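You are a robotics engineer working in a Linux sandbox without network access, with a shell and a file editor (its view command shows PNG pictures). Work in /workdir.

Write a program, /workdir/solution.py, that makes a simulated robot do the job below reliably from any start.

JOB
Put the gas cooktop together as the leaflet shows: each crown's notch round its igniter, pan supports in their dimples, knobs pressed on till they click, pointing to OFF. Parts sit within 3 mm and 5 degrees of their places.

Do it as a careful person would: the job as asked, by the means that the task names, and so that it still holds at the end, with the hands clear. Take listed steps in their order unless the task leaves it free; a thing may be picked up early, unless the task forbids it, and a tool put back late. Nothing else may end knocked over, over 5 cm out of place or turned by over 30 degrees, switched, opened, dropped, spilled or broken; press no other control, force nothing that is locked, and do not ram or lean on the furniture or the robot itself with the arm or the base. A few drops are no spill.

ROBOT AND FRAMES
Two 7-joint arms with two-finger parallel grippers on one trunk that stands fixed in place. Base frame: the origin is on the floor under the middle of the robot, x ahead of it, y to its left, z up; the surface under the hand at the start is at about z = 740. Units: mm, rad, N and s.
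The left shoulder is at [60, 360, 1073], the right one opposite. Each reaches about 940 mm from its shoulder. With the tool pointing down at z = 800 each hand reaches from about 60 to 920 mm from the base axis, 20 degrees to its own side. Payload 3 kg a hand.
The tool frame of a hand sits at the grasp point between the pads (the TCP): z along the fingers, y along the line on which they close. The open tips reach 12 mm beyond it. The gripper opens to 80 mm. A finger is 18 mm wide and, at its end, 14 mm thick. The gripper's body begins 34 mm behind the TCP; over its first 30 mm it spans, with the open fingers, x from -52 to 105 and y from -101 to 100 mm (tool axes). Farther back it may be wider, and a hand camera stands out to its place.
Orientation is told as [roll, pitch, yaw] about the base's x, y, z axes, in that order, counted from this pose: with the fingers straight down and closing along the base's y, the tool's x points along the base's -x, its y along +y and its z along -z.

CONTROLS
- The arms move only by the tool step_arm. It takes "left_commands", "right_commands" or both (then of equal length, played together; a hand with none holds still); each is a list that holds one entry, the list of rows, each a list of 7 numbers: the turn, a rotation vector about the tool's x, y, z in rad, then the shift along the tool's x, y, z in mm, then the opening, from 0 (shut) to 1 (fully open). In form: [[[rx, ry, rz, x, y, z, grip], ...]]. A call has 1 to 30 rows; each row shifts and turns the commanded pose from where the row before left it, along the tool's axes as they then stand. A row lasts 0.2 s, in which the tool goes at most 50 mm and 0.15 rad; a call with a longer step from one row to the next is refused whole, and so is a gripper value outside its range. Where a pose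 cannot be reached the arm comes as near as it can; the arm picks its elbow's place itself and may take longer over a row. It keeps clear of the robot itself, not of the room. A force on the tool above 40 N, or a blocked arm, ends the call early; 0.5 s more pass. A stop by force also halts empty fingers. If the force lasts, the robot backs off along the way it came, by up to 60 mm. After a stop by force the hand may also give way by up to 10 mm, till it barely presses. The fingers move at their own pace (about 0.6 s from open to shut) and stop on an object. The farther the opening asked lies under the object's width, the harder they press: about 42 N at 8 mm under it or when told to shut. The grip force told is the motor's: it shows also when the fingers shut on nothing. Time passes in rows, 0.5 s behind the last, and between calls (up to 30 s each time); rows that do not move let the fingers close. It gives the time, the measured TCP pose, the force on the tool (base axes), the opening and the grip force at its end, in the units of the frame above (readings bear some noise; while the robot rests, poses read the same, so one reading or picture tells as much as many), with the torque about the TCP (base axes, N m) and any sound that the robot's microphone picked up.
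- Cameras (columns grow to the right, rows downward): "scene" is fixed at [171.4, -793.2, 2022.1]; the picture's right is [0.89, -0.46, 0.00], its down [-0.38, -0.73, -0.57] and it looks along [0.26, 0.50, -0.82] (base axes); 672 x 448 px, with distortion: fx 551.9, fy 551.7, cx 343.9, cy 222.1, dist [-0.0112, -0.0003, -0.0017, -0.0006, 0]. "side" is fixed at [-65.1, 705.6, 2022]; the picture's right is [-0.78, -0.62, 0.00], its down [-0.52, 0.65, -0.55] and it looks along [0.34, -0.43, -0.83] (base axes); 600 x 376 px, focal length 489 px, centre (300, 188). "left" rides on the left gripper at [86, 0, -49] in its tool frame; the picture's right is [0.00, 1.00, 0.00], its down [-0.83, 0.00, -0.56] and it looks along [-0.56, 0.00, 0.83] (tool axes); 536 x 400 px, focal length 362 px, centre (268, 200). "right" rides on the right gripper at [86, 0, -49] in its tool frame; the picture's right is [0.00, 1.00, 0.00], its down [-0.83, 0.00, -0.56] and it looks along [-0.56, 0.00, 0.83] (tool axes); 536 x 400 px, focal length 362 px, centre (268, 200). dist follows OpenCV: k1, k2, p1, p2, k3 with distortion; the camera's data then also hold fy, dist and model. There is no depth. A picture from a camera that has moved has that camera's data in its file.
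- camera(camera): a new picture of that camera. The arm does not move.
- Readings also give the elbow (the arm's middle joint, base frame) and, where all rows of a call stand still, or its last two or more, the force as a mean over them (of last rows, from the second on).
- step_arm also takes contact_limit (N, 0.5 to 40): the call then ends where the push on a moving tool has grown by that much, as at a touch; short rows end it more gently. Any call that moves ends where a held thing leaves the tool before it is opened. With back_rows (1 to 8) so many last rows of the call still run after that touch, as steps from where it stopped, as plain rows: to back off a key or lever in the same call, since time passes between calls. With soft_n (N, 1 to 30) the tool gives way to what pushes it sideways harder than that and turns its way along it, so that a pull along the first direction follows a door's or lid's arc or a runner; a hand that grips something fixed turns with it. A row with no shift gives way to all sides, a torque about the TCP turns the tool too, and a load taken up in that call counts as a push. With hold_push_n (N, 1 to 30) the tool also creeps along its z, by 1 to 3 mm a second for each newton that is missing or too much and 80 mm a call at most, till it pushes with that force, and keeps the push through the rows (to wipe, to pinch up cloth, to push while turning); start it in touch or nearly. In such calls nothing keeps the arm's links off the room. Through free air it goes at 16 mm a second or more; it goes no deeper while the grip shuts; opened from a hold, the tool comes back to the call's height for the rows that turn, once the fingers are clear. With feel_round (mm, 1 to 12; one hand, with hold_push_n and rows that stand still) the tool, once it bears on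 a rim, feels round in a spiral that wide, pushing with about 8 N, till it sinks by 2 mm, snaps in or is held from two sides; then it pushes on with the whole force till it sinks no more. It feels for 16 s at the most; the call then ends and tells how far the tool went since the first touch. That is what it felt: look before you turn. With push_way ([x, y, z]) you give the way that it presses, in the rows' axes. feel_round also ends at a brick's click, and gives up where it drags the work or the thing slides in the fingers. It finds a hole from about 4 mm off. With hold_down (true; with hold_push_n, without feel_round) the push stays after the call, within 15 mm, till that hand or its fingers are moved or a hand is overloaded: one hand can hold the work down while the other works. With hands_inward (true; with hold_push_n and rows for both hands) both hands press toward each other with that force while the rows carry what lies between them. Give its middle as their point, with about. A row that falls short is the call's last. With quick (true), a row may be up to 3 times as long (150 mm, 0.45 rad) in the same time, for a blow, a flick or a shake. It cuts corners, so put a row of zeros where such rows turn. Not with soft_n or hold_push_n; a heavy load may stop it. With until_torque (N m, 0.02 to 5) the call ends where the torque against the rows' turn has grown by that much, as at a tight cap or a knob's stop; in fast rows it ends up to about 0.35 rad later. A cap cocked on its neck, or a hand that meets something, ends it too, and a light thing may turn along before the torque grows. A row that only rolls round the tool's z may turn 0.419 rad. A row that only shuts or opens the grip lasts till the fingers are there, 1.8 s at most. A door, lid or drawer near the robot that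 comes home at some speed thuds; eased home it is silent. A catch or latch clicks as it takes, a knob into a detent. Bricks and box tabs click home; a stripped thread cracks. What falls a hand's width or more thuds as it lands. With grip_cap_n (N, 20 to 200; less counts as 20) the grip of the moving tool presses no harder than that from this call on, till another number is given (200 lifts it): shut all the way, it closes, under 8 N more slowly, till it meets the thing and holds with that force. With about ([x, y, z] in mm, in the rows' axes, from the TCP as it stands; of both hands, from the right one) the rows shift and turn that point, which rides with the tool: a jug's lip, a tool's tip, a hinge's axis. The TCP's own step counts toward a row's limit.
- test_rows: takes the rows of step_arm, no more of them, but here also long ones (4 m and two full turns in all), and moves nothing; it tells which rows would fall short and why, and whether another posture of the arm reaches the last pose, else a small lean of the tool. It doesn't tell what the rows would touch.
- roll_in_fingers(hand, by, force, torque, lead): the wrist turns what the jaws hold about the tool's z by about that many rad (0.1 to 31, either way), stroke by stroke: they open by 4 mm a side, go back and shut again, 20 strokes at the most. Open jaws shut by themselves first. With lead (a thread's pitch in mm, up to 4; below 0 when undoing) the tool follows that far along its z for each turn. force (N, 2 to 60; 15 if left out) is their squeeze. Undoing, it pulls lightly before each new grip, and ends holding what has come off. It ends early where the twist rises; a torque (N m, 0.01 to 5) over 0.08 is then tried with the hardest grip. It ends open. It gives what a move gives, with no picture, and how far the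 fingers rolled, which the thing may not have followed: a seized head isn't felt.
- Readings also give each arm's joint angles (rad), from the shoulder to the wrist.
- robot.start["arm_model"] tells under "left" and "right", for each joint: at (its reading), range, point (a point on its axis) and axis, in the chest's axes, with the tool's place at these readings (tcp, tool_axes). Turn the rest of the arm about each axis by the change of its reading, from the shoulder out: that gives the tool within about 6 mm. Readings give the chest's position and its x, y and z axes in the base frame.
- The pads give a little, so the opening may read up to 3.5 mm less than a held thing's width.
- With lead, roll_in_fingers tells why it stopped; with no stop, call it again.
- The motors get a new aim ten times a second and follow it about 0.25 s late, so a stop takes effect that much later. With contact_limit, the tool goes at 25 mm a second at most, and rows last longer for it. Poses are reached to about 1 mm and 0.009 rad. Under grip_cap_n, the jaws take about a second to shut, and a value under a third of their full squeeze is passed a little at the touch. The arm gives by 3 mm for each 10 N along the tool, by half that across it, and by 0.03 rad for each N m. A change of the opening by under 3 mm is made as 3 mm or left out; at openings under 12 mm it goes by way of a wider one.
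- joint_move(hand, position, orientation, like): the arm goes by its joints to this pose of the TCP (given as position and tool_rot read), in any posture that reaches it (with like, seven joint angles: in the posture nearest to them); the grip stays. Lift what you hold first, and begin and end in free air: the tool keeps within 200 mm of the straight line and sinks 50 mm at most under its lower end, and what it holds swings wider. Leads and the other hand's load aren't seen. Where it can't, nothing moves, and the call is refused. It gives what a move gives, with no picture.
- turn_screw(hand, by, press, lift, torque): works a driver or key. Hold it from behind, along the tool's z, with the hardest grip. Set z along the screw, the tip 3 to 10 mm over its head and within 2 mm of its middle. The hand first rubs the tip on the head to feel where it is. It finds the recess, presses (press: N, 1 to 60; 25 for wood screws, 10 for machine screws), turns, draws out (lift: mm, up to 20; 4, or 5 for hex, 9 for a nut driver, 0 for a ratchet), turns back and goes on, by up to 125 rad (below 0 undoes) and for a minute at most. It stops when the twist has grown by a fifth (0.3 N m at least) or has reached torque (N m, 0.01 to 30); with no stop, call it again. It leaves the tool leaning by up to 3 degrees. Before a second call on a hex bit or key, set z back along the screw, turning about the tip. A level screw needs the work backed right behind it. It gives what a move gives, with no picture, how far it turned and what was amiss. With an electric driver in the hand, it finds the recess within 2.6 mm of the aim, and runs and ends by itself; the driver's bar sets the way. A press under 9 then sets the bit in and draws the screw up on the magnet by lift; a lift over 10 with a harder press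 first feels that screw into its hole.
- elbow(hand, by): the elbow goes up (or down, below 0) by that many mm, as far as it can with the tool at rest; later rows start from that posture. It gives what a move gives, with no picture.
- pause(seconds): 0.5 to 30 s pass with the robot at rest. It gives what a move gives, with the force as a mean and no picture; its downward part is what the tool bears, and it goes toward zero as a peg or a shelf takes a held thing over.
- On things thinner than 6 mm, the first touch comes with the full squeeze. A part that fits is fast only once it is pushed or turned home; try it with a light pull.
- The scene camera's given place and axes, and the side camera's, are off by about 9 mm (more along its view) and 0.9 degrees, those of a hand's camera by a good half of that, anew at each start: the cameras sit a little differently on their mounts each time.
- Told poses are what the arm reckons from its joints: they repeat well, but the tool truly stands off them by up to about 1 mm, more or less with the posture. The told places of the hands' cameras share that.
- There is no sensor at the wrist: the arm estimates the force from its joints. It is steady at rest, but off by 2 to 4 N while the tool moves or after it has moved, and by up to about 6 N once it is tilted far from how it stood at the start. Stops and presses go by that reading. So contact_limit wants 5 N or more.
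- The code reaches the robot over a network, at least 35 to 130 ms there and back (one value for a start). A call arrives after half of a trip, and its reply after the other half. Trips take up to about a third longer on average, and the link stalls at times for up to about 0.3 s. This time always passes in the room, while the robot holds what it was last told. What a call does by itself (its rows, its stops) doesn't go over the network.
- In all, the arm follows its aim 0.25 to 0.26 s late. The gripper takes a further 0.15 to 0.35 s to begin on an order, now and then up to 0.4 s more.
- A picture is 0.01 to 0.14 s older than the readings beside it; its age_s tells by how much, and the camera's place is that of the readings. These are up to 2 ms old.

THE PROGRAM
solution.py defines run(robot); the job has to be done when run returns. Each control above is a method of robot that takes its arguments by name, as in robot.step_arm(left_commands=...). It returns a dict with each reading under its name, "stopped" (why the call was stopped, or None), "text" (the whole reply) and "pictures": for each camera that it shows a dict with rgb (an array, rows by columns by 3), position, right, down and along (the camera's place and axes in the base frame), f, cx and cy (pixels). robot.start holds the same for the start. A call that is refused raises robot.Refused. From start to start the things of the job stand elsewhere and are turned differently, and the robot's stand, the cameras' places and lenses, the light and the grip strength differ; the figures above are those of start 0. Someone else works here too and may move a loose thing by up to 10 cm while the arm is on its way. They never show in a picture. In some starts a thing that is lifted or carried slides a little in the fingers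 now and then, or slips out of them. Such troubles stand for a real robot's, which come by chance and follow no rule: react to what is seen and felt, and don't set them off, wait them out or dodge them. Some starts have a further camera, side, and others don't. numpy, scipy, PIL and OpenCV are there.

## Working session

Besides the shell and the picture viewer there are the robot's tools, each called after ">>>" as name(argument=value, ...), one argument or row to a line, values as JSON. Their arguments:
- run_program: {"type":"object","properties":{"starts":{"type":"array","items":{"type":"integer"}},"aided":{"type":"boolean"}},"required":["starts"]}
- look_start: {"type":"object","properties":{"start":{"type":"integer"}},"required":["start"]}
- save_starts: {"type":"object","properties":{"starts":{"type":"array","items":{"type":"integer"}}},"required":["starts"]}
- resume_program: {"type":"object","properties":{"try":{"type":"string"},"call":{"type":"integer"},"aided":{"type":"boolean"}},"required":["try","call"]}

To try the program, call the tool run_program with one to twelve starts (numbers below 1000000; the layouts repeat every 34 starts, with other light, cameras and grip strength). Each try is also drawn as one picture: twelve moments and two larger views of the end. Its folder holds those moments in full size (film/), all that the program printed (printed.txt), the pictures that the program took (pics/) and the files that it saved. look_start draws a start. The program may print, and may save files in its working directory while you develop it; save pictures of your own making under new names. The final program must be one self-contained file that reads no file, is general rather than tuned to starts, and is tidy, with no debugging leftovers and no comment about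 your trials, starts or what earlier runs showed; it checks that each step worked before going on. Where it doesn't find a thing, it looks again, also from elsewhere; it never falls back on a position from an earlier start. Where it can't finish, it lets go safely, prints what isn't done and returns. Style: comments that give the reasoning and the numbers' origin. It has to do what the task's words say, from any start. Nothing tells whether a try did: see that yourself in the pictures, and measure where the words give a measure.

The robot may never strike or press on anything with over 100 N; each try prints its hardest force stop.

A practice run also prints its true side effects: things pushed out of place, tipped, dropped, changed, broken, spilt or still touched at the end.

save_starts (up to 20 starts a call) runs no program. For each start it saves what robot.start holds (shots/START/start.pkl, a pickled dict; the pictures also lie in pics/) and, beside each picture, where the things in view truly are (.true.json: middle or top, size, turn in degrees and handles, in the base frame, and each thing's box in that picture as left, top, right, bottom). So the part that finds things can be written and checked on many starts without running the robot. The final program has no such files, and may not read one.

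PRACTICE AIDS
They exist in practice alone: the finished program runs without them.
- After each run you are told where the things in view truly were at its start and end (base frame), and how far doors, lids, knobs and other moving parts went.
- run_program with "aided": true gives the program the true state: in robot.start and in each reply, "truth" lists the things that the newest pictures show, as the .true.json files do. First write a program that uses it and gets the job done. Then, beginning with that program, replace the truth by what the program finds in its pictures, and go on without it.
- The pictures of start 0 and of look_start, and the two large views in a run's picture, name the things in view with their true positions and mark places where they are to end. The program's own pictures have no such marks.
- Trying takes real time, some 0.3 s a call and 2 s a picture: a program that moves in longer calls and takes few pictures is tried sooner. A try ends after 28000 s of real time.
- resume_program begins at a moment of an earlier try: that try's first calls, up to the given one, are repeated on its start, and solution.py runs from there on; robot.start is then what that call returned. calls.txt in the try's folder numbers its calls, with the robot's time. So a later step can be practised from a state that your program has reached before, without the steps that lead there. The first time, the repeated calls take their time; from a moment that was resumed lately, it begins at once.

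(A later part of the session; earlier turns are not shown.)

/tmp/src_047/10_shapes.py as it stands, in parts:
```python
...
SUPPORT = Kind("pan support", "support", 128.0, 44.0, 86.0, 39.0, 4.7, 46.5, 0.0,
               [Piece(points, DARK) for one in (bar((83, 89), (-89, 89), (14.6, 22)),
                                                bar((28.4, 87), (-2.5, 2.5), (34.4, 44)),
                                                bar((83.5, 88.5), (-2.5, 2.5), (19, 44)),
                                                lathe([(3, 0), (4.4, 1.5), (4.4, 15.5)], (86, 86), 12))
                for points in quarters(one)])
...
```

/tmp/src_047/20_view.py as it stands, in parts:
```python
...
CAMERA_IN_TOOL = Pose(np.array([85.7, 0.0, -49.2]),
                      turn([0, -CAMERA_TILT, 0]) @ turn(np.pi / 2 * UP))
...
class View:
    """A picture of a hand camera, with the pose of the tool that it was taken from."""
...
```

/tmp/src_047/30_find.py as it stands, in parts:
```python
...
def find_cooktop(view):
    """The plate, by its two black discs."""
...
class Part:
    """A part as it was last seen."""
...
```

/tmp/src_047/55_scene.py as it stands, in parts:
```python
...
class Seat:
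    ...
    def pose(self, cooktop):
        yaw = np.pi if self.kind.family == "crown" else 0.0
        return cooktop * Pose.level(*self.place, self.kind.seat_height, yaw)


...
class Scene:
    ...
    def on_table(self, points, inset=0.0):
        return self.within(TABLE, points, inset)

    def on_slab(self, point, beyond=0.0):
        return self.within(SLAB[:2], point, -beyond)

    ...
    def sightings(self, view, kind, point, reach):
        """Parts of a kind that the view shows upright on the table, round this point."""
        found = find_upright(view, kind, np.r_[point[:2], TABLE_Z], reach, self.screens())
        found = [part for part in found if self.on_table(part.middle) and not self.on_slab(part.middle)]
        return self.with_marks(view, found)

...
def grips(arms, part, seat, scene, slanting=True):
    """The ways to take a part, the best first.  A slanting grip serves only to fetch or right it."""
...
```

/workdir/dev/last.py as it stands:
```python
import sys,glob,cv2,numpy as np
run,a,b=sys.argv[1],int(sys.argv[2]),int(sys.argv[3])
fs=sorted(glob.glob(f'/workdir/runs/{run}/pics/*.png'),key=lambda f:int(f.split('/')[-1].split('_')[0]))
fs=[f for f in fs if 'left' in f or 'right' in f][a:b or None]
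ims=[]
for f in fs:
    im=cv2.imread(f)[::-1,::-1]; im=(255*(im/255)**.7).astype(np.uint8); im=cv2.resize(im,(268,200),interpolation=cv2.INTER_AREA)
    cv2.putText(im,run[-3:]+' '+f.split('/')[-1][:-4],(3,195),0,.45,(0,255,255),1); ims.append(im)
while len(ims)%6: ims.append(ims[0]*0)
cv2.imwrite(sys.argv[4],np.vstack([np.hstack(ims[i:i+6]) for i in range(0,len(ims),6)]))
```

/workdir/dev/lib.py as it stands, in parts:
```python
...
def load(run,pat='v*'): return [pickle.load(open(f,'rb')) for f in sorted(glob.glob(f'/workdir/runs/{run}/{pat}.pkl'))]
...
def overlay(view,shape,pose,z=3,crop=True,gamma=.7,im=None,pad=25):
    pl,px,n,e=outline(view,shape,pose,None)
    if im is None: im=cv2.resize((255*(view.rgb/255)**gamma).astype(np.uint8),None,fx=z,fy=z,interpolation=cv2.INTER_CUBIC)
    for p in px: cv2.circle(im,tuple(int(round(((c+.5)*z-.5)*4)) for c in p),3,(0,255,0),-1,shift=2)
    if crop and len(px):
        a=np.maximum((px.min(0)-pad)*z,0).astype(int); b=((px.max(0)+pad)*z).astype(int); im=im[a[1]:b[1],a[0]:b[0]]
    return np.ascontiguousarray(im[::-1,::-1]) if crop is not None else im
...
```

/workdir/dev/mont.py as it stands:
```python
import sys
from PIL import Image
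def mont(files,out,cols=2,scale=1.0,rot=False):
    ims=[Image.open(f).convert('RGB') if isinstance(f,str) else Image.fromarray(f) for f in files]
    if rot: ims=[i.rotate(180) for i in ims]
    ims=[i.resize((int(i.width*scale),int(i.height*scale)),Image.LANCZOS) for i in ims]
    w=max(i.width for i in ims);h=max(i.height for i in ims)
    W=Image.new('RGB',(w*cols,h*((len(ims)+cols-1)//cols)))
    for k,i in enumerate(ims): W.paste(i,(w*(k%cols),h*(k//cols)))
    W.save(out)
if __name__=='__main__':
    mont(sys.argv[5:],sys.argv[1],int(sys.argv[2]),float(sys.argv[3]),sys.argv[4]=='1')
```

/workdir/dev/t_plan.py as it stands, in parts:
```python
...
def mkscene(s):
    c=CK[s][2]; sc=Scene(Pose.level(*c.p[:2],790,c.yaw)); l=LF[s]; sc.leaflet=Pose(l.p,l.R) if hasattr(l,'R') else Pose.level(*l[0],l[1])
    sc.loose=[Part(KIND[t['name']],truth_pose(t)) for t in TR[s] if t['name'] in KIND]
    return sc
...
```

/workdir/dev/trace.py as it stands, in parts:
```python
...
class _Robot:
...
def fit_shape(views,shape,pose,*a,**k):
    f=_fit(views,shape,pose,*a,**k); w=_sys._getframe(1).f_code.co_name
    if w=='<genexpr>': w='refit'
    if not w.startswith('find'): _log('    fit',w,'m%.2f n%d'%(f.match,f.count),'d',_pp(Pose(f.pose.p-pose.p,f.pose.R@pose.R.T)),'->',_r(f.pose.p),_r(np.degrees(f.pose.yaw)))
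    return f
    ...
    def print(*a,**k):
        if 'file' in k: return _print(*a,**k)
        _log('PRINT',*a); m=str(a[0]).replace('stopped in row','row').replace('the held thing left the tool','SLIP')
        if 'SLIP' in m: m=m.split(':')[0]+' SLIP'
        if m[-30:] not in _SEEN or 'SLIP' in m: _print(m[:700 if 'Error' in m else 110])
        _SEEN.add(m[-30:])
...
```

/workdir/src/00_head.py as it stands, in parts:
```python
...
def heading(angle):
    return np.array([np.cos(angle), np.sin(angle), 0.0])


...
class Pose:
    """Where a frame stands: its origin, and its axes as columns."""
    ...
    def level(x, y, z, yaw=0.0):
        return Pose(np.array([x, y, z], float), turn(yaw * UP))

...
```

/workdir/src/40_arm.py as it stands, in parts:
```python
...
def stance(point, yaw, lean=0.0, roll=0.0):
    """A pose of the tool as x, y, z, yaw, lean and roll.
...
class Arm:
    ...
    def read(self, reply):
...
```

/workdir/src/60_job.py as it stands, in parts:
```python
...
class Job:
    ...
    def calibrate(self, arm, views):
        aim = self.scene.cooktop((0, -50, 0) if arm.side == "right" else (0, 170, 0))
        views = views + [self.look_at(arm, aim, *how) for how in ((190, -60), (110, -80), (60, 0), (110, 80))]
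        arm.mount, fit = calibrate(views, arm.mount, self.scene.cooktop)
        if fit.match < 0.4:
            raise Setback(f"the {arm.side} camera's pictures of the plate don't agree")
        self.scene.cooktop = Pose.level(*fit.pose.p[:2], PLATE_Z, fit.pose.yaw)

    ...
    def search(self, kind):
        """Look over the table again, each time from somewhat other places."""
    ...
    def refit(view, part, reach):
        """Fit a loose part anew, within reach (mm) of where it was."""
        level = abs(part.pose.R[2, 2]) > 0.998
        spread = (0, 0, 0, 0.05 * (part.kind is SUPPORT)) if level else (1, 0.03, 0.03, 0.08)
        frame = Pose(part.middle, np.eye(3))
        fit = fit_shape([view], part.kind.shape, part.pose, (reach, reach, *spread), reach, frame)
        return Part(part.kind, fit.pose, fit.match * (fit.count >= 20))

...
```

```bash
cd /workdir && cat src/30_find.py; sed -n '/^def find_edges/,$p' src/20_view.py
```

```text
# ---------------------------------------------------------------------------- finding things

def find_cooktop(view):
    """The plate, by its two black discs."""
    grid = Grid.around(view.camera.p, 560, 3.0)
    laid, shown = grid.lay_out(view, view.tones[..., 0], PLATE_Z)
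    spots = {}
    for size, radius in DISC_RADIUS.items():
        contrast = (mean_under(grid.ring(radius + 4, radius + 16), laid, shown)
                    - mean_under(grid.ring(radius - 14, radius - 3), laid, shown))
        spots[size] = [grid.point(cell, PLATE_Z) for cell in grid.peaks(contrast, 0.35, 40, 6)]
    fits = []
    for small, large in product(spots["small"], spots["large"]):
        x, y, _ = large - small
        if abs(np.hypot(x, y) - BURNERS["large"][1]) < 15 and y > abs(x):
            # An uncalibrated camera sees the level several mm off, hence the freedom in z.
            fit = fit_shape([view], DISCS, Pose.level(*small, np.arctan2(-x, y)), (20, 20, 10, 0, 0, 0.1), 9)
            fits.append(fit_shape([view], COOKTOP, fit.pose, (3, 3, 5, 0.01, 0.01, 0.02), 4))
    return max((fit for fit in fits if fit.match > 0.5), key=lambda fit: fit.match * fit.count, default=None)


def find_leaflet(views, cooktop):
    """The board behind the cooktop, by trying where its rim has paper inside and wood outside."""
    slope = unit(LEAFLET_TOP)
    rim = [(k * LEAFLET_TOP + (0, y, 0), way * slope)
           for y in np.linspace(-195, 195, 12) for k, way in ((0, 1), (1, -1))]
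    rim += [(k * LEAFLET_TOP + (0, 210 * side, 0), (0, -side, 0))
            for k in np.linspace(0.06, 0.94, 12) for side in (1, -1)]
    places, inward = (np.array(column, float) for column in zip(*rim))
    grid = Grid((170, 400), (-250, 400), 9.0)
    feet = cooktop(np.dstack([grid.x, grid.y, np.full_like(grid.x, TABLE_Z - PLATE_Z)]))
    screens = [cooktop(box(*SLAB))]
    masks = [view.open_except(screens) for view in views]
    table = cooktop(skin(*TABLE, (TABLE_Z - PLATE_Z,) * 2, 20))
    woods = [np.nanpercentile(view.tones_at(table, mask)[:, 2], 30) for view, mask in zip(views, masks)]
    guesses = []
    for yaw in cooktop.yaw + np.radians(np.arange(-36, 37, 3)):
        bands = [feet[:, :, None] + (places + depth * inward) @ turn(yaw * UP).T for depth in (9, -9)]
        score = 0
        for view, mask, wood in zip(views, masks, woods):
            inside, outside = (view.tones_at(band, mask)[..., 2] for band in bands)
            # Paper is about 0.27 bluer than the wood.
            score = score + np.nansum(np.clip(inside - outside, -0.25, 0.25)
                                      + 2 * np.clip(inside - wood - 0.12, -0.12, 0), axis=2)
        cell = np.unravel_index(score.argmax(), score.shape)
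        guesses.append((score[cell], Pose.level(*feet[cell], yaw)))
    score, pose = max(guesses, key=lambda guess: guess[0])
    fit = fit_shape(views, LEAFLET, pose, (10, 10, 0, 0, 0, 0.05), 8, screens=screens)
    return fit if score > 3 and fit.match > 0.3 else None


@dataclass(eq=False)
class Part:
    """A part as it was last seen."""
    kind: Kind
    pose: Pose
    match: float = 1.0

    @property
    def middle(self):
        return self.pose(self.kind.middle)

    @property
    def foot(self):
        """The point under its middle that is level with its lowest corner."""
        return np.r_[self.middle[:2], self.pose(self.kind.corners)[:, 2].min()]

    @property
    def upright(self):
        return self.pose.tilt < np.radians(4)


def has_colour(view, kind, pose, mask):
    """Whether the part stands out from what is round it as its kind does.

    Against the table a cap or knob is darker by about 1, a seal redder by 0.6, and a crown is
    neither; glare lightens the black parts' tops in places.
    """
    top = lathe([(share * kind.top_radius, kind.height) for share in (0.7, 0.85)], sides=24)
    inside = view.tones_at(pose(top), mask)
    outside = view.tones_at(pose(lathe([(kind.radius + 7, kind.height / 2)])), mask)
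    if np.isnan(inside).all() or np.isnan(outside).all():
        return False
    dark, red, _ = np.nanpercentile(inside, 30, axis=0) - np.nanmedian(outside, axis=0)
    if kind.family == "seal":
        return red > 0.25
    return red < 0.15 and (dark > -0.55 if kind.family == "crown" else dark < -0.3)


def circle_spots(view, kind, grid, z, mask, least):
    """Where the circle of a part's top shows at height z.

    A perfect circle scores 1.57, a straight edge or a corner under 0.8.
    """
    laid, shown = grid.lay_out(view, view.tones, z, mask)
    along_x, along_y = np.gradient(laid, axis=(0, 1))
    # Twice the edges' angle, as a complex number; the wood's grain stays under 0.025 a cell.
    doubled = ((along_x + 1j * along_y) ** 2).sum(axis=2)
    doubled /= (along_x ** 2 + along_y ** 2).sum(axis=2) + 0.025 ** 2
    x, y = grid.offsets(kind.top_radius + grid.cell)
    ring = grid.ring(kind.top_radius - grid.cell, kind.top_radius + grid.cell) * np.exp(2j * np.arctan2(y, x))
    score = mean_under(ring.real, doubled.real, shown) + mean_under(ring.imag, doubled.imag, shown)
    return [grid.point(cell, z) for cell in grid.peaks(score, least, kind.radius, 8)]


def colour_spots(view, kind, grid, z, mask):
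    """Where a patch of a part's size and colour shows: red, dark, or bluer than the wood."""
    tone = view.tones @ {"seal": (0, 1, 0), "crown": (0, 0, 2)}.get(kind.family, (-0.7, 0, 0))
    laid, shown = grid.lay_out(view, np.float32(tone), z, mask)
    contrast = (mean_under(grid.ring(0, 0.8 * kind.radius), laid, shown)
                - mean_under(grid.ring(kind.radius + 3, kind.radius + 12), laid, shown))
    return [grid.point(cell, z) for cell in grid.peaks(contrast, 0.2, kind.radius, 8)]


def square_spots(view, grid, level, mask, least):
    """The poses in which the thin dark square of a pan support's frame shows."""
    laid, shown = grid.lay_out(view, view.tones[..., 0], level + 18, mask)
    thin = np.minimum(cv2.morphologyEx(laid, cv2.MORPH_BLACKHAT, np.uint8(grid.ring(0, 12))), 0.6)
    x, y = grid.offsets(SUPPORT.radius)
    yaws = np.radians(np.arange(0, 90, 3))
    scores = []
    for yaw in yaws:
        out = np.maximum(np.abs(x * np.cos(yaw) + y * np.sin(yaw)), np.abs(y * np.cos(yaw) - x * np.sin(yaw)))
        scores.append(mean_under(np.abs(out - FOOT_SPAN) < 3, thin, shown))
    scores = np.nan_to_num(scores)
    return [Pose.level(*grid.point(cell, level), yaws[scores[:, cell[0], cell[1]].argmax()])
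            for cell in grid.peaks(scores.max(axis=0), least, 80, 4)]


def grid_for(view, kind, middle, reach, finest=0.8):
    """Cells of about a pixel; a support's 6 mm bars still show in coarser ones."""
    cell = 2.5 if kind is SUPPORT else max(view.scale_at(middle), finest)
    return Grid.around(middle, reach + kind.radius, cell)


def rated(kind, fit, views, masks):
    """A sighting, which counts for less if only some of the part shows."""
    corners = fit.pose(kind.corners)
    share = max(view.shows(view.project(corners), mask).mean() for view, mask in zip(views, masks))
    return Part(kind, fit.pose, fit.match * share ** 0.5)


def find_upright(view, kind, middle, reach, screens):
    """Parts of a kind that stand on the level of this point, within reach of it."""
    mask, grid, level = view.open_except(screens), grid_for(view, kind, middle, reach), middle[2]
    if kind is SUPPORT:
        poses = square_spots(view, grid, level, mask, 0.25)
    else:
        spots = circle_spots(view, kind, grid, level + kind.height, mask, 0.85)
        poses = [Pose.level(*spot[:2], level) for spot in spots]
        poses = [pose for pose in poses if has_colour(view, kind, pose, mask)]
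    found = []
    for pose in poses:
        # From afar the level may seem a mm or two off, which mustn't stay in the pose.
        spread = (5, 5, 1, 0, 0, 0.05 * (kind is SUPPORT))
        fit = fit_shape([view], kind.shape, pose, spread, 4.5, screens=screens)
        sight = fit.pose(kind.middle) - view.camera.p
        fit.pose = fit.pose.shifted(sight * (level - fit.pose.p[2]) / sight[2])
        found.append(rated(kind, fit, [view], [mask]))
    return [part for part in found if part.match > 0.5]


def attitudes(kind):
    """How a part may have come to rest: level either way up, propped on something, or on its side."""
    # For each tilt (degrees), the number of directions in which it is tried.
    tilts = {0: 1, 10: 6, 20: 8} if kind is SUPPORT else {0: 1, 180: 1, 25: 6, 155: 6, 60: 8, 120: 8, 90: 12}
    return [turn(np.radians(tilt) * heading(2 * np.pi * k / count))
            for tilt, count in tilts.items() for k in range(count)]


def find_fallen(views, kind, middle, reach, screens, free):
    """Parts of a kind that lie any way up on about the level of this point, where free(point) holds.

    Only on the table and on the plate is a level part's height known.
    """
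    masks = [view.open_except(screens) for view in views]
    level, spots, found = middle[2], [], []
    for view, mask in zip(views, masks):
        # In cells this coarse a circle still shows if it lies 13 mm higher or lower.
        grid = grid_for(view, kind, middle, reach, max(0.04 * kind.radius, 0.8))
        z = level + 0.85 * kind.height
        if kind is SUPPORT:
            seen = [pose.shifted(kind.middle) for pose in square_spots(view, grid, level, mask, 0.15)]
        else:
            seen = [Pose.level(*spot) for spot in colour_spots(view, kind, grid, z, mask)
                    + circle_spots(view, kind, grid, z, mask, 0.85)]
        for spot in seen:
            if free(spot.p) and all(np.linalg.norm(spot.p - other.p) > 7 for other, _ in spots):
                spots.append((spot, view.camera.p))
    for spot, camera in spots:
        guesses = []
        for axes in attitudes(kind):
            height = kind.resting(axes, level * UP)(kind.middle)[2]
            centre = spot.p + (camera - spot.p) * (height - spot.p[2]) / (camera[2] - spot.p[2])
            pose = kind.resting(axes @ spot.R, np.r_[centre[:2], level])
            loose = abs(axes[2, 2]) < 0.999 or level not in (TABLE_Z, PLATE_Z)
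            spread = (6, 6, 4 * loose, 0.15 * loose, 0.15 * loose, 0.15 * loose or 0.05 * (kind is SUPPORT))
            fit = fit_shape(views, kind.shape, pose, spread, 7, Pose(centre, np.eye(3)), screens)
            # A free pose fits better by chance, so it has to be clearly better to be believed;
            # all the more so a crown's or cap's on its edge.
            fit.match -= 0.1 * loose + 0.1 * (kind.family in ("crown", "cap") and abs(axes[2, 2]) < 0.8)
            guesses.append(rated(kind, fit, views, masks))
        found.append(max(guesses, key=lambda part: part.match))
    # Glare can make a black top as light as the wood, so a very good match needs no colour.
    return [part for part in found if part.match > 0.8 or part.match > 0.4 and (
        kind is SUPPORT or any(has_colour(view, kind, part.pose, mask) for view, mask in zip(views, masks)))]


def find_mark(view, kind, pose, screens=()):
    """The pose turned so that the notch or pointer lies where it shows, and how clearly it does.

    Clarity is the best turn's contrast over that of the best one elsewhere.
    """
    mask = view.open_except(screens)
    step = max(0.7, view.scale_at(pose.p))
    yaws = np.radians(np.arange(0, 360, 2))
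    contrasts = []
    for start, end in zip(kind.mark, kind.mark[1:]):
        side = np.linspace(start, end, 9)[1:-1]
        across = np.cross(end - start, UP) * step / np.linalg.norm(end - start)
        one, other = (view.tones_at(pose(points @ turn(yaws[:, None] * UP).transpose(0, 2, 1)), mask)
                      for points in (side + across, side - across))
        contrasts.append(np.nan_to_num(np.linalg.norm(one - other, axis=2)).mean(axis=1))
    # All three sides have to show.
    score = np.prod(np.add(contrasts, 0.02), axis=0) ** (1 / 3)
    yaw = yaws[score.argmax()]
    return pose * Pose.level(0, 0, 0, yaw), score.max() / score[np.abs(wrap(yaws - yaw)) > 0.7].max()


def find_edges(view, shape, pose, reach, mask=None):
    """The strongest edge within reach (pixels) of each point of the shape's outline."""
    places, pixels, normals, edge = outline(view, shape, pose, mask)
    offsets = np.arange(-reach - 2, reach + 2.01, 0.5)
    profiles = sample(view.levels, pixels[:, None] + normals[:, None] * offsets[:, None])
    rise = 2 * gaussian_filter1d(profiles, 1.4, axis=1, order=1, mode="nearest")
    strength = np.where((edge == ANY)[:, None], np.sqrt((rise ** 2).mean(axis=2)),
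                        np.einsum("nok,nk->no", rise, EDGE_MIX[edge]))
    middle, before, after = strength[:, 1:-1], strength[:, :-2], strength[:, 2:]
    offsets = offsets[1:-1]
    is_peak = (middle >= before) & (middle > after) & (np.abs(offsets) <= reach)
    # Of two like edges the nearer one is the likelier.
    merit = np.where(is_peak, np.maximum(middle, 0), 0) * (1 - 0.5 * (offsets / reach) ** 2).clip(0)
    best = (np.arange(len(merit)), merit.argmax(axis=1))
    bend = np.minimum(before[best] - 2 * middle[best] + after[best], -1e-6)
    gap = offsets[best[1]] + np.clip(0.25 * (before[best] - after[best]) / bend, -0.25, 0.25)
    # Grain gives slopes of 1 to 2 grey levels per pixel.
    weight = np.where(merit[best] > 0, np.clip((middle[best] - 1.5) / 4, 0, 1), 0)
    pull = np.column_stack([((view.project(places + 0.1 * axis) - pixels) * normals).sum(axis=1) / 0.1
                            for axis in np.eye(3)])
    return Edges(places, pull, gap, weight)


def solve_step(slopes, gap, weight, so_far, spread, tolerance):
    """Least squares that gives up on far edges; the unknowns stay near zero by their spread."""
    step = np.zeros(len(spread))
    scaled = slopes * spread
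    for width in (3 * tolerance, 2 * tolerance, tolerance, tolerance):
        miss = gap - slopes @ step
        trust = weight / (1 + (miss / width) ** 2) ** 2
        normal = scaled.T @ (scaled * trust[:, None]) + np.eye(len(spread))
        step = spread * np.linalg.solve(normal, scaled.T @ (trust * gap) - so_far / spread)
    return step


@dataclass
class Fit:
    pose: Pose
    match: float                # share of the visible outline that lies on an edge
    count: int                  # visible points of the outline


def fit_shape(views, shape, pose, spread, reach, frame=None, screens=()):
    """Move a shape onto its edges.

    spread: how far the shifts along and the turns about the frame's axes may be off.
    reach: how far off the outline may be at first, in mm.
    screens: the corners of convex bodies that hide what is behind them.
    """
    frame = frame or Pose(pose.p, np.eye(3))
    spread = np.maximum(np.array(spread, float), 1e-6)
    reach = max(reach / views[0].scale_at(frame.p), 2.0)
    masks = [view.open_except(screens) for view in views]
    total = np.zeros(6)
    for width in (reach, reach, max(reach / 2, 2), max(reach / 4, 2), 2):
        edges = [find_edges(view, shape, pose.moved(total, frame), width, mask)
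                 for view, mask in zip(views, masks)]
        slopes = np.vstack([edge.slopes(frame.shifted(frame.R @ total[:3])) for edge in edges])
        gap, weight = np.hstack([(edge.gap, edge.weight) for edge in edges])
        step = solve_step(slopes, gap, weight, total, spread, max(width / 3, 0.7))
        total += step
    on_edge = weight * (np.abs(gap - slopes @ step) < 1.0)
    return Fit(pose.moved(total, frame), on_edge.sum() / max(len(on_edge), 1), len(on_edge))


def calibrate(views, mount, cooktop):
    """One camera's mount and the cooktop's pose, from views of the plate with the wrist turned.

    The mount is off by several mm and about 0.01 rad.  Each view also gets a small error of
    its own, since the told pose of the tool is off by up to 1 mm with the arm's posture.
    """
    spread = np.r_[[6.0] * 3, [0.012] * 3, 20, 20, 0.5, 1e-6, 1e-6, 0.05,
                   np.tile([0.4] * 3 + [0.002] * 3, len(views))]
    total = np.r_[mount, np.zeros(len(spread) - 6)]
    frame = Pose(cooktop.p, np.eye(3))
    for shape, reach in ((DISCS, 16), (DISCS, 10), (DISCS, 5), (COOKTOP, 2.5), (COOKTOP, 1), (COOKTOP, 0)):
        rows, gaps, weights = [], [], []
        for k, view in enumerate(views):
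            own = slice(12 + 6 * k, 18 + 6 * k)
            view.set_mount(total[:6] + total[own])
            width = max(reach / view.scale_at(cooktop.p), 2.0)
            edges = find_edges(view, shape, cooktop.moved(total[6:12], frame), width)
            slopes = np.zeros((len(edges.gap), len(spread)))
            slopes[:, :6] = slopes[:, own] = -edges.slopes(view.camera)
            slopes[:, 6:12] = edges.slopes(frame)
            rows.append(slopes)
            gaps.append(edges.gap)
            weights.append(edges.weight)
        rows, gaps, weights = np.vstack(rows), np.concatenate(gaps), np.concatenate(weights)
        step = solve_step(rows, gaps, weights, total, spread, max(reach / 2, 0.7))
        total += step
    for view in views:
        view.set_mount(total[:6])
    on_edge = weights * (np.abs(gaps - rows @ step) < 1.0)
    return total[:6], Fit(cooktop.moved(total[6:12], frame), on_edge.mean(), len(on_edge))
```

```bash
cd /workdir && python - <<'E'
import cv2,numpy as np
fs=['250_right','253_right','263_right','267_right','290_left','297_right','301_right','307_left']
ims=[]
for f in fs:
    im=cv2.imread(f'runs/048_start337/pics/{f}.png')[::-1,::-1]; im=(255*(im/255)**.7).astype(np.uint8); im=cv2.resize(im,(402,300),interpolation=cv2.INTER_AREA)
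    cv2.putText(im,f,(3,295),0,.5,(0,255,255),1); ims.append(im)
cv2.imwrite('v/m.png',np.vstack([np.hstack(ims[i:i+4]) for i in range(0,len(ims),4)]))
E
cat runs/048_start337/pics/290_left.json
```

```text
{"position": [348.5, -288.9, 907.7], "right": [0.9804, -0.1972, 0.0023], "down": [-0.1643, -0.8102, 0.5627], "along": [-0.1091, -0.5521, -0.8267], "f": 361.9, "cx": 268.0, "cy": 200.0, "age_s": 0.026}
```

View /workdir/v/m.png

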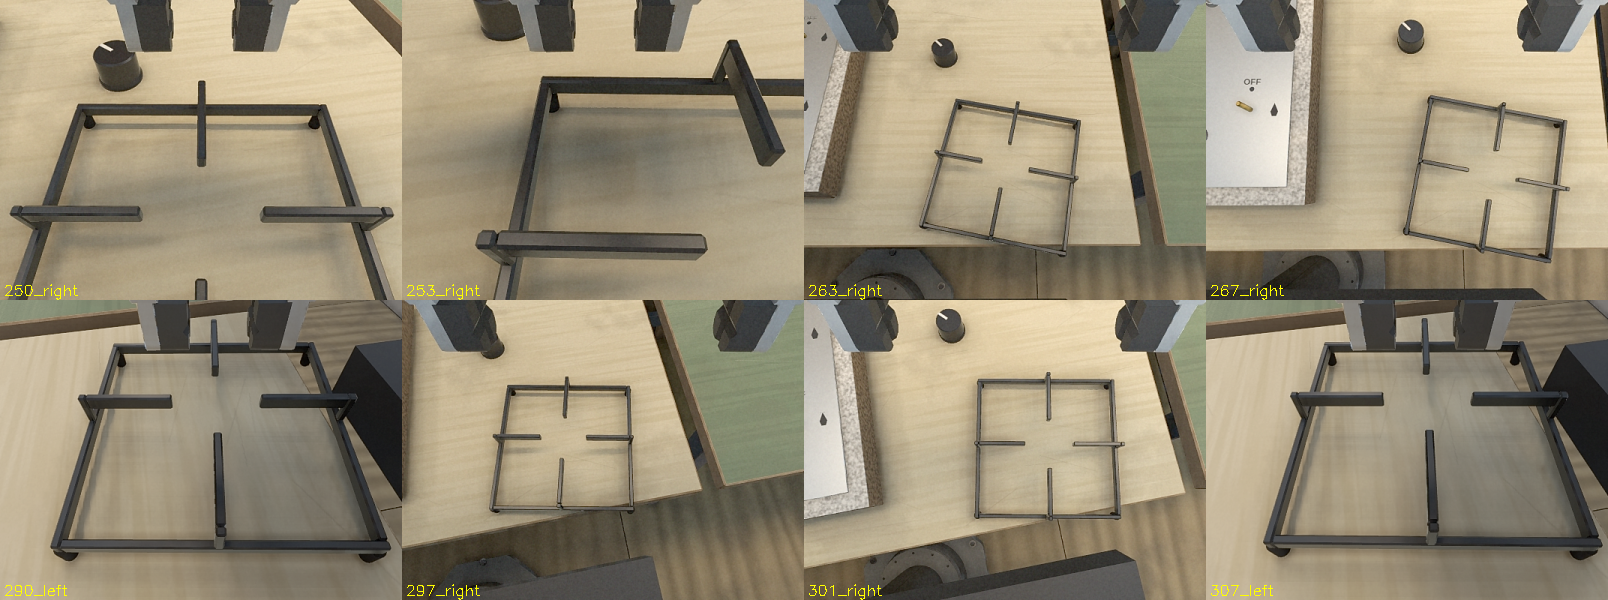

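```bash
cd /workdir && cat > dev/off.py <<'E'
# views from the pics folder of an untraced run
import sys; sys.path.insert(0,'/workdir/dev')
from lib import *
import json
def pv(run,name,w=80.,mount=np.zeros(6)):
    d=json.load(open(f'/workdir/runs/{run}/pics/{name}.json')); d['rgb']=cv2.imread(f'/workdir/runs/{run}/pics/{name}.png')[...,::-1].copy()
    axes=np.column_stack([d['right'],d['down'],d['along']]); R=Rotation.from_matrix(axes).as_matrix()@CAMERA_IN_TOOL.R.T
    return View(d,np.array(d['position'])-R@CAMERA_IN_TOOL.p,w,mount)
def names(run,side): return [f.split('/')[-1][:-4] for f in sorted(glob.glob(f'/workdir/runs/{run}/pics/*_{side}.png'))][1:]
def mounts(run):
    r=names(run,'right'); l=names(run,'left')
    ck=find_cooktop(pv(run,r[0])).pose; ck=Pose.level(*ck.p[:2],790,ck.yaw)
    mR,f=calibrate([pv(run,n) for n in r[1:9]],np.zeros(6),ck); ck=Pose.level(*f.pose.p[:2],790,f.pose.yaw); a=f.match
    mL,f=calibrate([pv(run,n) for n in l[:8]],np.zeros(6),ck); print('cal',a,f.match,mR.round(3),mL.round(3))
    return dict(right=mR,left=mL),Pose.level(*f.pose.p[:2],790,f.pose.yaw)
E
cat > /tmp/t337.py <<'E'
import sys; sys.path.insert(0,'/workdir/dev')
from off import *
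run='048_start337'; M,ck=mounts(run); sc=Scene(ck); print(ck.p)
ims=[]
for a,b in (('297_right','307_left'),('301_right','307_left'),('263_right','290_left')):
    v=pv(run,a,80,M['right']); ps=sc.sightings(v,SUPPORT,np.array([323,-410,780.]),220)
    print(a,[(p.pose.p.round(1),round(np.degrees(p.pose.yaw),1),round(p.match,2)) for p in ps])
    w=pv(run,b,20.7,M['left']); s=Job.refit(w,ps[0],6); print('  ',b,s.pose.p.round(1),round(np.degrees(s.pose.yaw),1),s.match)
    f=fit_shape([w],SUPPORT.shape,s.pose,(3,3,3,.05,.05,.05),4,Pose(s.middle,np.eye(3))); print('   free',f.pose.p.round(1),Rotation.from_matrix(f.pose.R).as_euler('xyz',degrees=True).round(1),f.match,f.count)
    f2=fit_shape([v],SUPPORT.shape,ps[0].pose,(3,3,3,.05,.05,.05),4,Pose(s.middle,np.eye(3))); print('   free hi',f2.pose.p.round(1),Rotation.from_matrix(f2.pose.R).as_euler('xyz',degrees=True).round(1),f2.match,f2.count)
im=np.hstack([overlay(w,SUPPORT.shape,p,z=2,crop=False) for p in (s.pose,f.pose)])
cv2.imwrite('/workdir/v/m.png',im[...,::-1])
E
python /tmp/t337.py
```

```text
cal 0.9530713388642831 0.9900115324861981 [ 2.680e-01 -1.687e+00  2.109e+00  2.000e-03  1.000e-03 -2.000e-03] [ 4.869e+00 -2.646e+00  2.034e+00  1.000e-03  1.500e-02 -1.000e-03]
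[454.45604732  14.52788419 790.        ]
297_right [(array([ 322.6, -410.9,  740. ]), np.float64(78.7), np.float64(0.96))]
   307_left [ 322.  -408.8  740. ] 78.7 0.24801836532097454
   free [ 322.1 -409.8  737.4] [-0.1 -0.2 78.7] 0.9167553090362951 967
   free hi [ 322.7 -410.9  739.8] [ 0.1  0.1 78.7] 0.9509530068684668 658
301_right [(array([ 322.8, -411.1,  740. ]), np.float64(78.7), np.float64(0.92))]
   307_left [ 322.  -408.8  740. ] 78.7 0.24777123974118798
   free [ 322.1 -409.8  737.4] [-0.1 -0.2 78.7] 0.9167552978591399 967
   free hi [ 322.7 -411.   740.2] [ 0.3 -0.2 78.7] 0.946370308202531 691
263_right [(array([ 322.8, -411.1,  740. ]), np.float64(78.8), np.float64(0.9))]
   290_left [ 322.1 -409.   740. ] 78.7 0.3112295130353708
   free [ 322.  -410.   737.5] [-0.1 -0.1 78.7] 0.9469217540132753 974
   free hi [ 322.7 -411.1  740. ] [ 0.2  0.  78.8] 0.904430645178346 680
```

View /workdir/v/m.png

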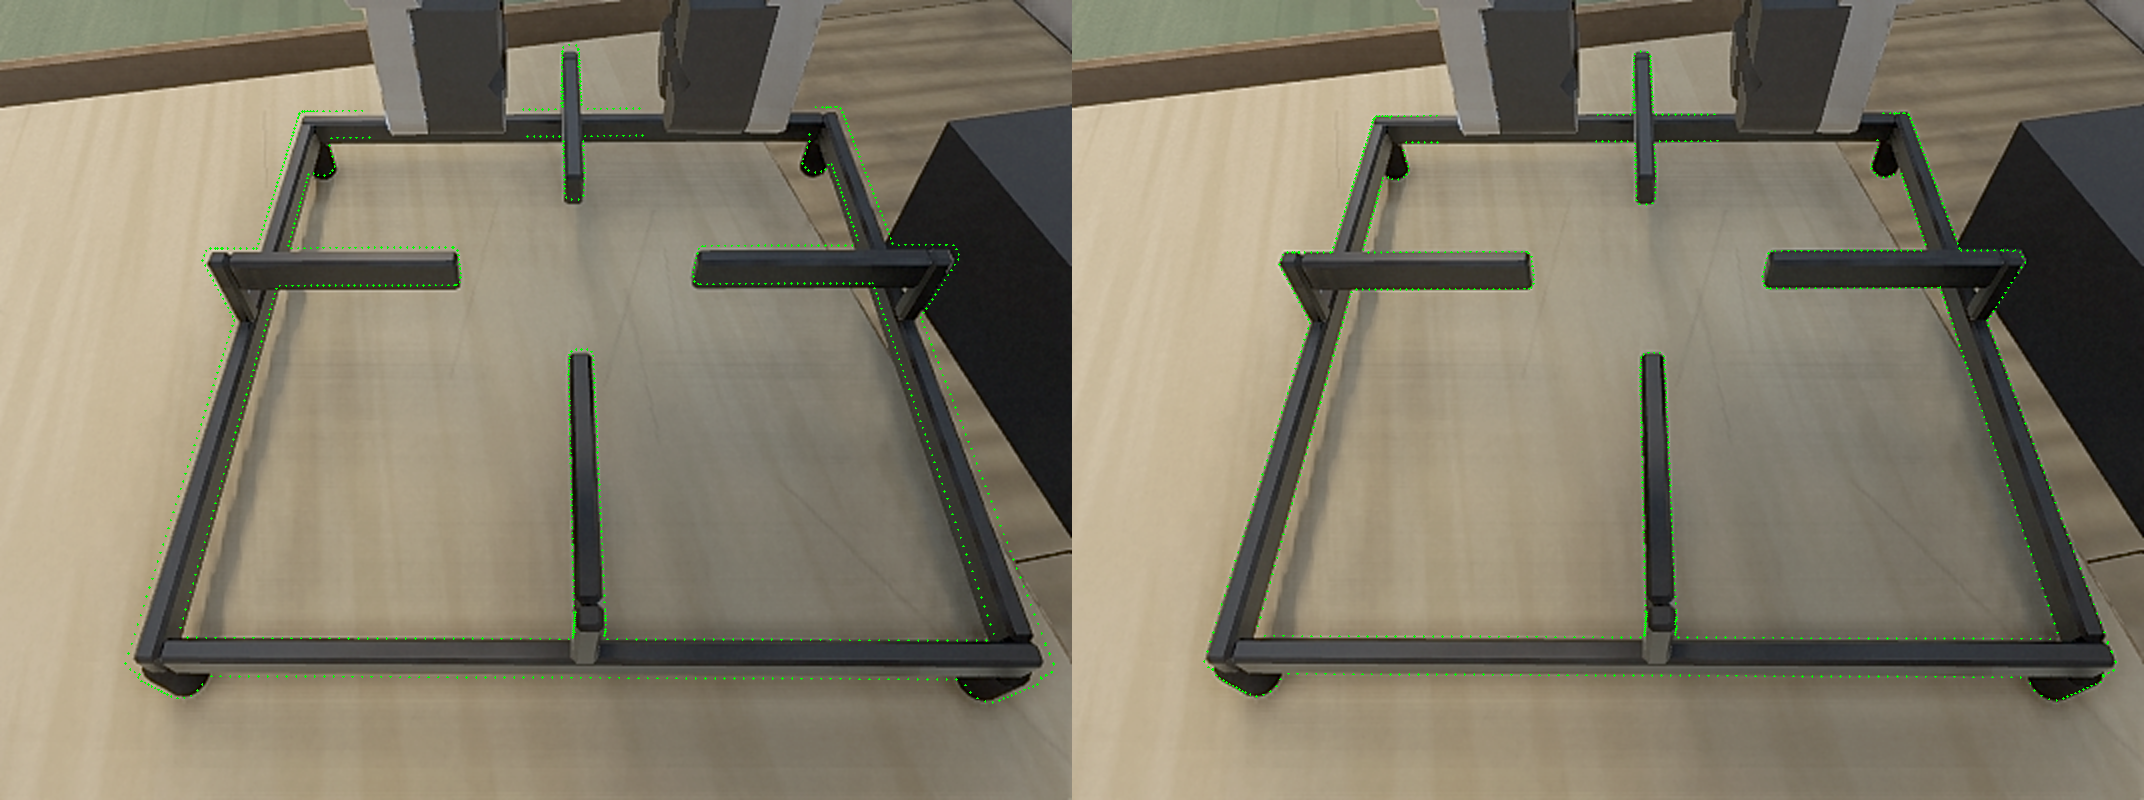

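```bash
cd /workdir; cat dev/t_move.py; python - <<'E'
import glob,re,numpy as np
out=[]
for f in sorted(glob.glob('/workdir/runs/*/trace.txt')):
    n=int(f.split('/')[-2][:3])
    if n<18 or n in(19,20,21,22,24,28,29,30,31,34,35,36,38,42,43,44,45,46): continue
    L=open(f).read().split('\n'); slipped=False
    for i,l in enumerate(L):
        if 'held thing left' in l or "sit right" in l or "go in" in l: slipped=True
        if 'SEATED' in l: slipped=False
        m=re.search(r'ROUND ([a-z ]+) (\[.*?\]) (\[.*?\]) \[',l+' [')
        if m and not slipped and 'moved' in L[i+1]:
            old=np.array(eval(m[2]))[:2]
            try: new=[np.array(x[0][:2]) for x in eval(re.search(r'\] (\[.*?\)\]) \[',l)[1])]
            except Exception: continue
            p=new[-1]; sh=np.array([60,360*np.sign(old[1])])
            print(f.split('/')[-2],m[1],old,p.round(),round(np.linalg.norm(p-old)),'reach',round(np.linalg.norm(old-sh)),round(np.linalg.norm(p-sh)))
E
```

```text
import sys; sys.path.insert(0,'/workdir/dev')
from t_plan import *
from multiprocessing import Pool
def room(arms,part,seat,scene):
    for other in scene.loose:
        if other is not part and np.linalg.norm(other.middle - part.middle) < other.kind.radius + 130:
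            rest = replace(scene, loose=[one for one in scene.loose if one is not other])
            if grips(arms, part, seat, rest) and grips(arms, other, scene.empty_seats(other.kind)[0], scene): return 'aside '+other.kind.name
    for by, way in product((60, 100, 45, 30, 150), (1, -1)):
        shift = by * way * scene.cooktop.R[:, 1]
        if leaflet_grip(arms, scene, shift) and grips(arms, part, seat, replace(scene, leaflet=scene.leaflet.shifted(shift))): return 'slide %d'%(by*way)
    return 'STUCK'
def one(s):
    rng=np.random.default_rng(s+int(sys.argv[1])); sc=mkscene(s); arms=[Arm(Rb,'right'),Arm(Rb,'left')]; out=[]; n=0
    for a in arms: a.at=stance((330,480*a.outward,900),0)
    for seat in sc.seats:
        p=min(sc.known(seat.kind),key=lambda p:np.linalg.norm(p.middle-seat.pose(sc.cooktop).p)); home=p.pose; sc.loose.remove(p)
        rel=Relief([b for b in sc.bodies() if b[:,2].max()>741]); sc.loose.append(p); k=0
        for _ in range(40):
            p.pose=home.shifted(rng.uniform(50,100)*heading(rng.uniform(0,7)))
            if not sc.on_table(p.middle,min(p.kind.radius,90)+10) or rel.clearance(p.pose(part_points(p.kind))*(1,1,0)+(0,0,741))<10: continue
            n+=1;k+=1
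            if not grips(arms,p,seat,sc): out.append('%s %s loc%s d%d %s'%(p.kind.name,p.middle[:2],sc.cooktop.inverse()(p.middle)[:2],min(np.linalg.norm((p.middle-a.shoulder)[:2]) for a in arms),room(arms,p,seat,sc)))
            if k==2: break
        sc.loose.remove(p); p.pose=seat.pose(sc.cooktop); seat.part=p
    return '%d n%d %s'%(s,n,' | '.join(out))
if __name__=='__main__':
    with Pool(2) as P:
        for r in P.imap(one,range(34)): print(r,flush=True)
023_start68 large crown [682. 377.] [759. 316.] 98 reach 622 701
023_start70 large crown [497. 793.] [578. 758.] 88 reach 615 653
023_start71 knob [ 812. -551.] [ 866. -551.] 54 reach 776 828
023_start72 knob [ 720. -204.] [ 652. -172.] 75 reach 678 621
023_start73 large crown [732. 390.] [762. 351.] 49 reach 673 702
023_start74 large crown [639. 461.] [659. 535.] 77 reach 588 624
023_start88 spindle seal [587. -73.] [525. -54.] 65 reach 600 557
023_start90 knob [ 617. -544.] [ 638. -448.] 98 reach 587 585
023_start98 large crown [714. 376.] [779. 397.] 68 reach 654 720
025_start106 pan support [319. 410.] [409. 430.] 92 reach 264 356
025_start91 spindle seal [ 664. -288.] [ 599. -330.] 78 reach 608 540
025_start99 spindle seal [ 759. -378.] [ 845. -411.] 93 reach 699 787
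026_start112 large crown [662. 315.] [698. 365.] 62 reach 604 638
026_start119 small crown [ 337. -172.] [ 246. -181.] 91 reach 335 258
026_start135 knob [ 714. -470.] [ 763. -516.] 67 reach 663 720
027_start121 pan support [ 400. -457.] [ 379. -543.] 89 reach 354 368
027_start124 large crown [597. 229.] [582. 317.] 89 reach 553 524
027_start126 large cap [686. 431.] [622. 435.] 64 reach 630 568
032_start204 large crown [682. 378.] [746. 352.] 69 reach 622 686
032_start208 small cap [ 248. -282.] [ 254. -335.] 53 reach 204 196
032_start211 large cap [736. 361.] [788. 345.] 54 reach 676 728
032_start213 small cap [ 875. -490.] [ 813. -481.] 63 reach 825 763
033_start217 pan support [ 301. -272.] [ 292. -372.] 100 reach 257 233
037_start232 pan support [ 420. -411.] [ 356. -431.] 67 reach 364 305
037_start233 small cap [ 837. -387.] [ 866. -456.] 75 reach 777 812
037_start237 spindle seal [ 615. -318.] [ 617. -369.] 51 reach 557 557
037_start251 small cap [ 547. -359.] [ 560. -297.] 63 reach 487 504
037_start260 small crown [ 709. -302.] [ 768. -289.] 61 reach 652 712
039_start238 small cap [ 772. -344.] [ 704. -296.] 83 reach 712 647
039_start240 spindle seal [834. 124.] [746. 114.] 88 reach 809 729
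039_start242 large crown [527. 339.] [484. 429.] 100 reach 467 429
039_start285 large cap [585. 582.] [556. 495.] 92 reach 570 514
047_start321 spindle seal [ 780. -119.] [813. -80.] 51 reach 759 803
047_start342 knob [761.  48.] [788. -12.] 66 reach 767 818
047_start357 spindle seal [ 631. -266.] [ 572. -335.] 91 reach 579 513
047_start361 large crown [588. 450.] [527. 460.] 62 reach 536 478
```

```bash
cd /workdir && cat dev/t_plan.py; cat > /tmp/reach.py <<'E'
import sys; sys.path.insert(0,'/workdir/dev')
from t_plan import *
sc=mkscene(331%34); arms=[Arm(Rb,'right'),Arm(Rb,'left')]
for a in arms: a.at=stance((330,480*a.outward,900),0)
sc.loose=[]; R={}
for seat in sc.seats:
    k=seat.kind
    if k in R or k is SUPPORT: continue
    lo,hi=800,980
    while hi-lo>4:
        d=(lo+hi)/2; p=Part(k,Pose.level(60+d,-360,740)); sc.loose=[p]; g=grips(arms,p,seat,sc)
        if g: lo=d; best=g[0]
        else: hi=d
    R[k]=lo; print(k.name,lo,np.degrees(best.at[3:]).round())
rng=np.random.default_rng(0); tot=0; bad=[]
for s in range(34):
    sc=mkscene(s)
    for p in sc.loose:
        if p.kind is SUPPORT: tot+=200; continue
        q=p.middle+rng.uniform(50,100,(200,1))*np.array([heading(a) for a in rng.uniform(0,2*np.pi,200)])
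        q=[x for x in q if sc.on_table(x,p.kind.radius) and not sc.on_slab(x,p.kind.radius)]; 
        d=np.array([min(np.linalg.norm((x-a.shoulder)[:2]) for a in arms) for x in q]); tot+=200
        if len(d) and (d>R[p.kind]).any(): bad.append((s,p.kind.name,round(min(np.linalg.norm((p.middle-a.shoulder)[:2]) for a in arms)),round(200*(d>R[p.kind]).mean()),round(d.max())))
print(bad); print(sum(b[3] for b in bad)/tot)
E
python /tmp/reach.py
```

```text
import sys; sys.path.insert(0,'/workdir/dev')
from lib import *
np.set_printoptions(precision=0,suppress=True,linewidth=200)
LF=pickle.load(open('/workdir/dev/lf.pkl','rb'))
class Rb: start=pickle.load(open(sorted(glob.glob('/workdir/shots/*/start.pkl'))[0],'rb'))
def mkscene(s):
    c=CK[s][2]; sc=Scene(Pose.level(*c.p[:2],790,c.yaw)); l=LF[s]; sc.leaflet=Pose(l.p,l.R) if hasattr(l,'R') else Pose.level(*l[0],l[1])
    sc.loose=[Part(KIND[t['name']],truth_pose(t)) for t in TR[s] if t['name'] in KIND]
    return sc
def route(arm,goal,sc,lowest):
    t=time.time(); p=next(routes(arm,goal,Relief(sc.bodies()),lowest),None); arm.at=goal
    return 'NOROUTE' if p is None else 'z%d'%max(a[2] for a in p[:4])
if __name__=='__main__':
  for s in map(int,sys.argv[1:]):
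    t0=time.time(); sc=mkscene(s); arms=[Arm(Rb,'right'),Arm(Rb,'left')]; out=[]
    for a in arms: a.at=stance((330,480*a.outward,900),0)
    for seat in sc.seats:
        for k in range(3):
            opts=[(g,p) for p in sc.loose if p.kind is seat.kind for g in grips(arms,p,seat,sc)[:1]]
            if not opts: out.append(f'{seat.name}: NOGRIP'); break
            g,p=min(opts,key=lambda o:o[0].cost); a=g.arm
            a.grip=a.opening=gaping(p.kind); r1=route(a,raised(g.at,70),sc,870); a.at=g.at
            a.load=p; a.hold=squared(p.kind,tool_pose(g.at).inverse()*p.pose); sc.loose.remove(p); a.grip=a.opening=p.kind.grip_width
            if g.direct:
                c,pose,at=best_setting(a,p.kind,a.hold,like_poses(p.kind,seat.pose(sc.cooktop)),sc.relief_round(p.kind,seat.pose(sc.cooktop).p))
                r2=route(a,raised(at,30),sc,800+p.kind.grip_height); a.at=raised(at,50); a.load=None; p.pose=pose; seat.part=p
                if g.cost>11 or 'NO' in r1+r2 or max(int(r[1:]) for r in (r1,r2) if r[0]=='z')>(1000 if 'crown' in seat.name else 900): out.append(f'{seat.name}: {a.side} cost {g.cost:.0f} {r1} {r2}')
                break
            st=staging_stance(a,arms,seat,sc)
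            if st is None: out.append(f'{seat.name}: NOSTAGE'); a.load=None; break
            r2=route(a,raised(st,30),sc,800+p.kind.grip_height); a.load=None; q=tool_pose(st)*a.hold; p.pose=Pose.level(*q(p.kind.middle)[:2],740,q.yaw); sc.loose.append(p)
            out.append(f'{seat.name}: stage {a.side[0]} {np.degrees(g.at[3:]).round()} c{g.cost:.0f} {r1} {r2}')
    print(s,'%.0fs'%(time.time()-t0),' | '.join(out),flush=True)
large crown 890.0 [180. -45.   0.]
small crown 890.0 [180. -45.   0.]
large cap 890.0 [180. -45.   0.]
small cap 890.0 [180. -45.   0.]
spindle seal 890.0 [175. -45.  -5.]
knob 892.8125 [180. -45.   0.]
[(0, 'knob', 879, 80, 973), (1, 'knob', 806, 2, 895), (2, 'spindle seal', 809, 12, 906), (4, 'small crown', 800, 1, 891), (5, 'knob', 875, 76, 975), (5, 'knob', 796, 1, 894), (6, 'spindle seal', 833, 38, 929), (6, 'knob', 856, 61, 955), (7, 'spindle seal', 840, 58, 933), (8, 'spindle seal', 835, 53, 933), (9, 'small cap', 826, 32, 919), (11, 'knob', 845, 59, 941), (12, 'spindle seal', 840, 48, 932), (14, 'knob', 834, 37, 927), (16, 'spindle seal', 805, 5, 895), (16, 'knob', 811, 6, 902), (17, 'knob', 833, 36, 930), (18, 'knob', 820, 11, 911), (19, 'knob', 802, 2, 898), (21, 'spindle seal', 842, 61, 938), (22, 'spindle seal', 847, 50, 939), (24, 'knob', 844, 49, 942), (25, 'spindle seal', 795, 1, 890), (25, 'small crown', 848, 54, 945), (26, 'spindle seal', 824, 31, 923), (26, 'knob', 806, 3, 902), (28, 'knob', 815, 14, 913), (29, 'large cap', 858, 69, 948), (29, 'small crown', 794, 2, 893), (29, 'spindle seal', 882, 92, 980), (33, 'knob', 806, 3, 896)]
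0.015397058823529411
```

```bash
cd /workdir && python dev/last.py 048_start331 -24 0 /tmp/a.png && python dev/last.py 048_start340 -18 0 /tmp/b.png && python -c "
import cv2,numpy as np
cv2.imwrite('v/m.png',np.vstack([cv2.imread('/tmp/a.png'),cv2.imread('/tmp/b.png')]))"; grep -n -i "force\|stop" runs/048_start334/calls.txt | head
```

```text
(no output)
```

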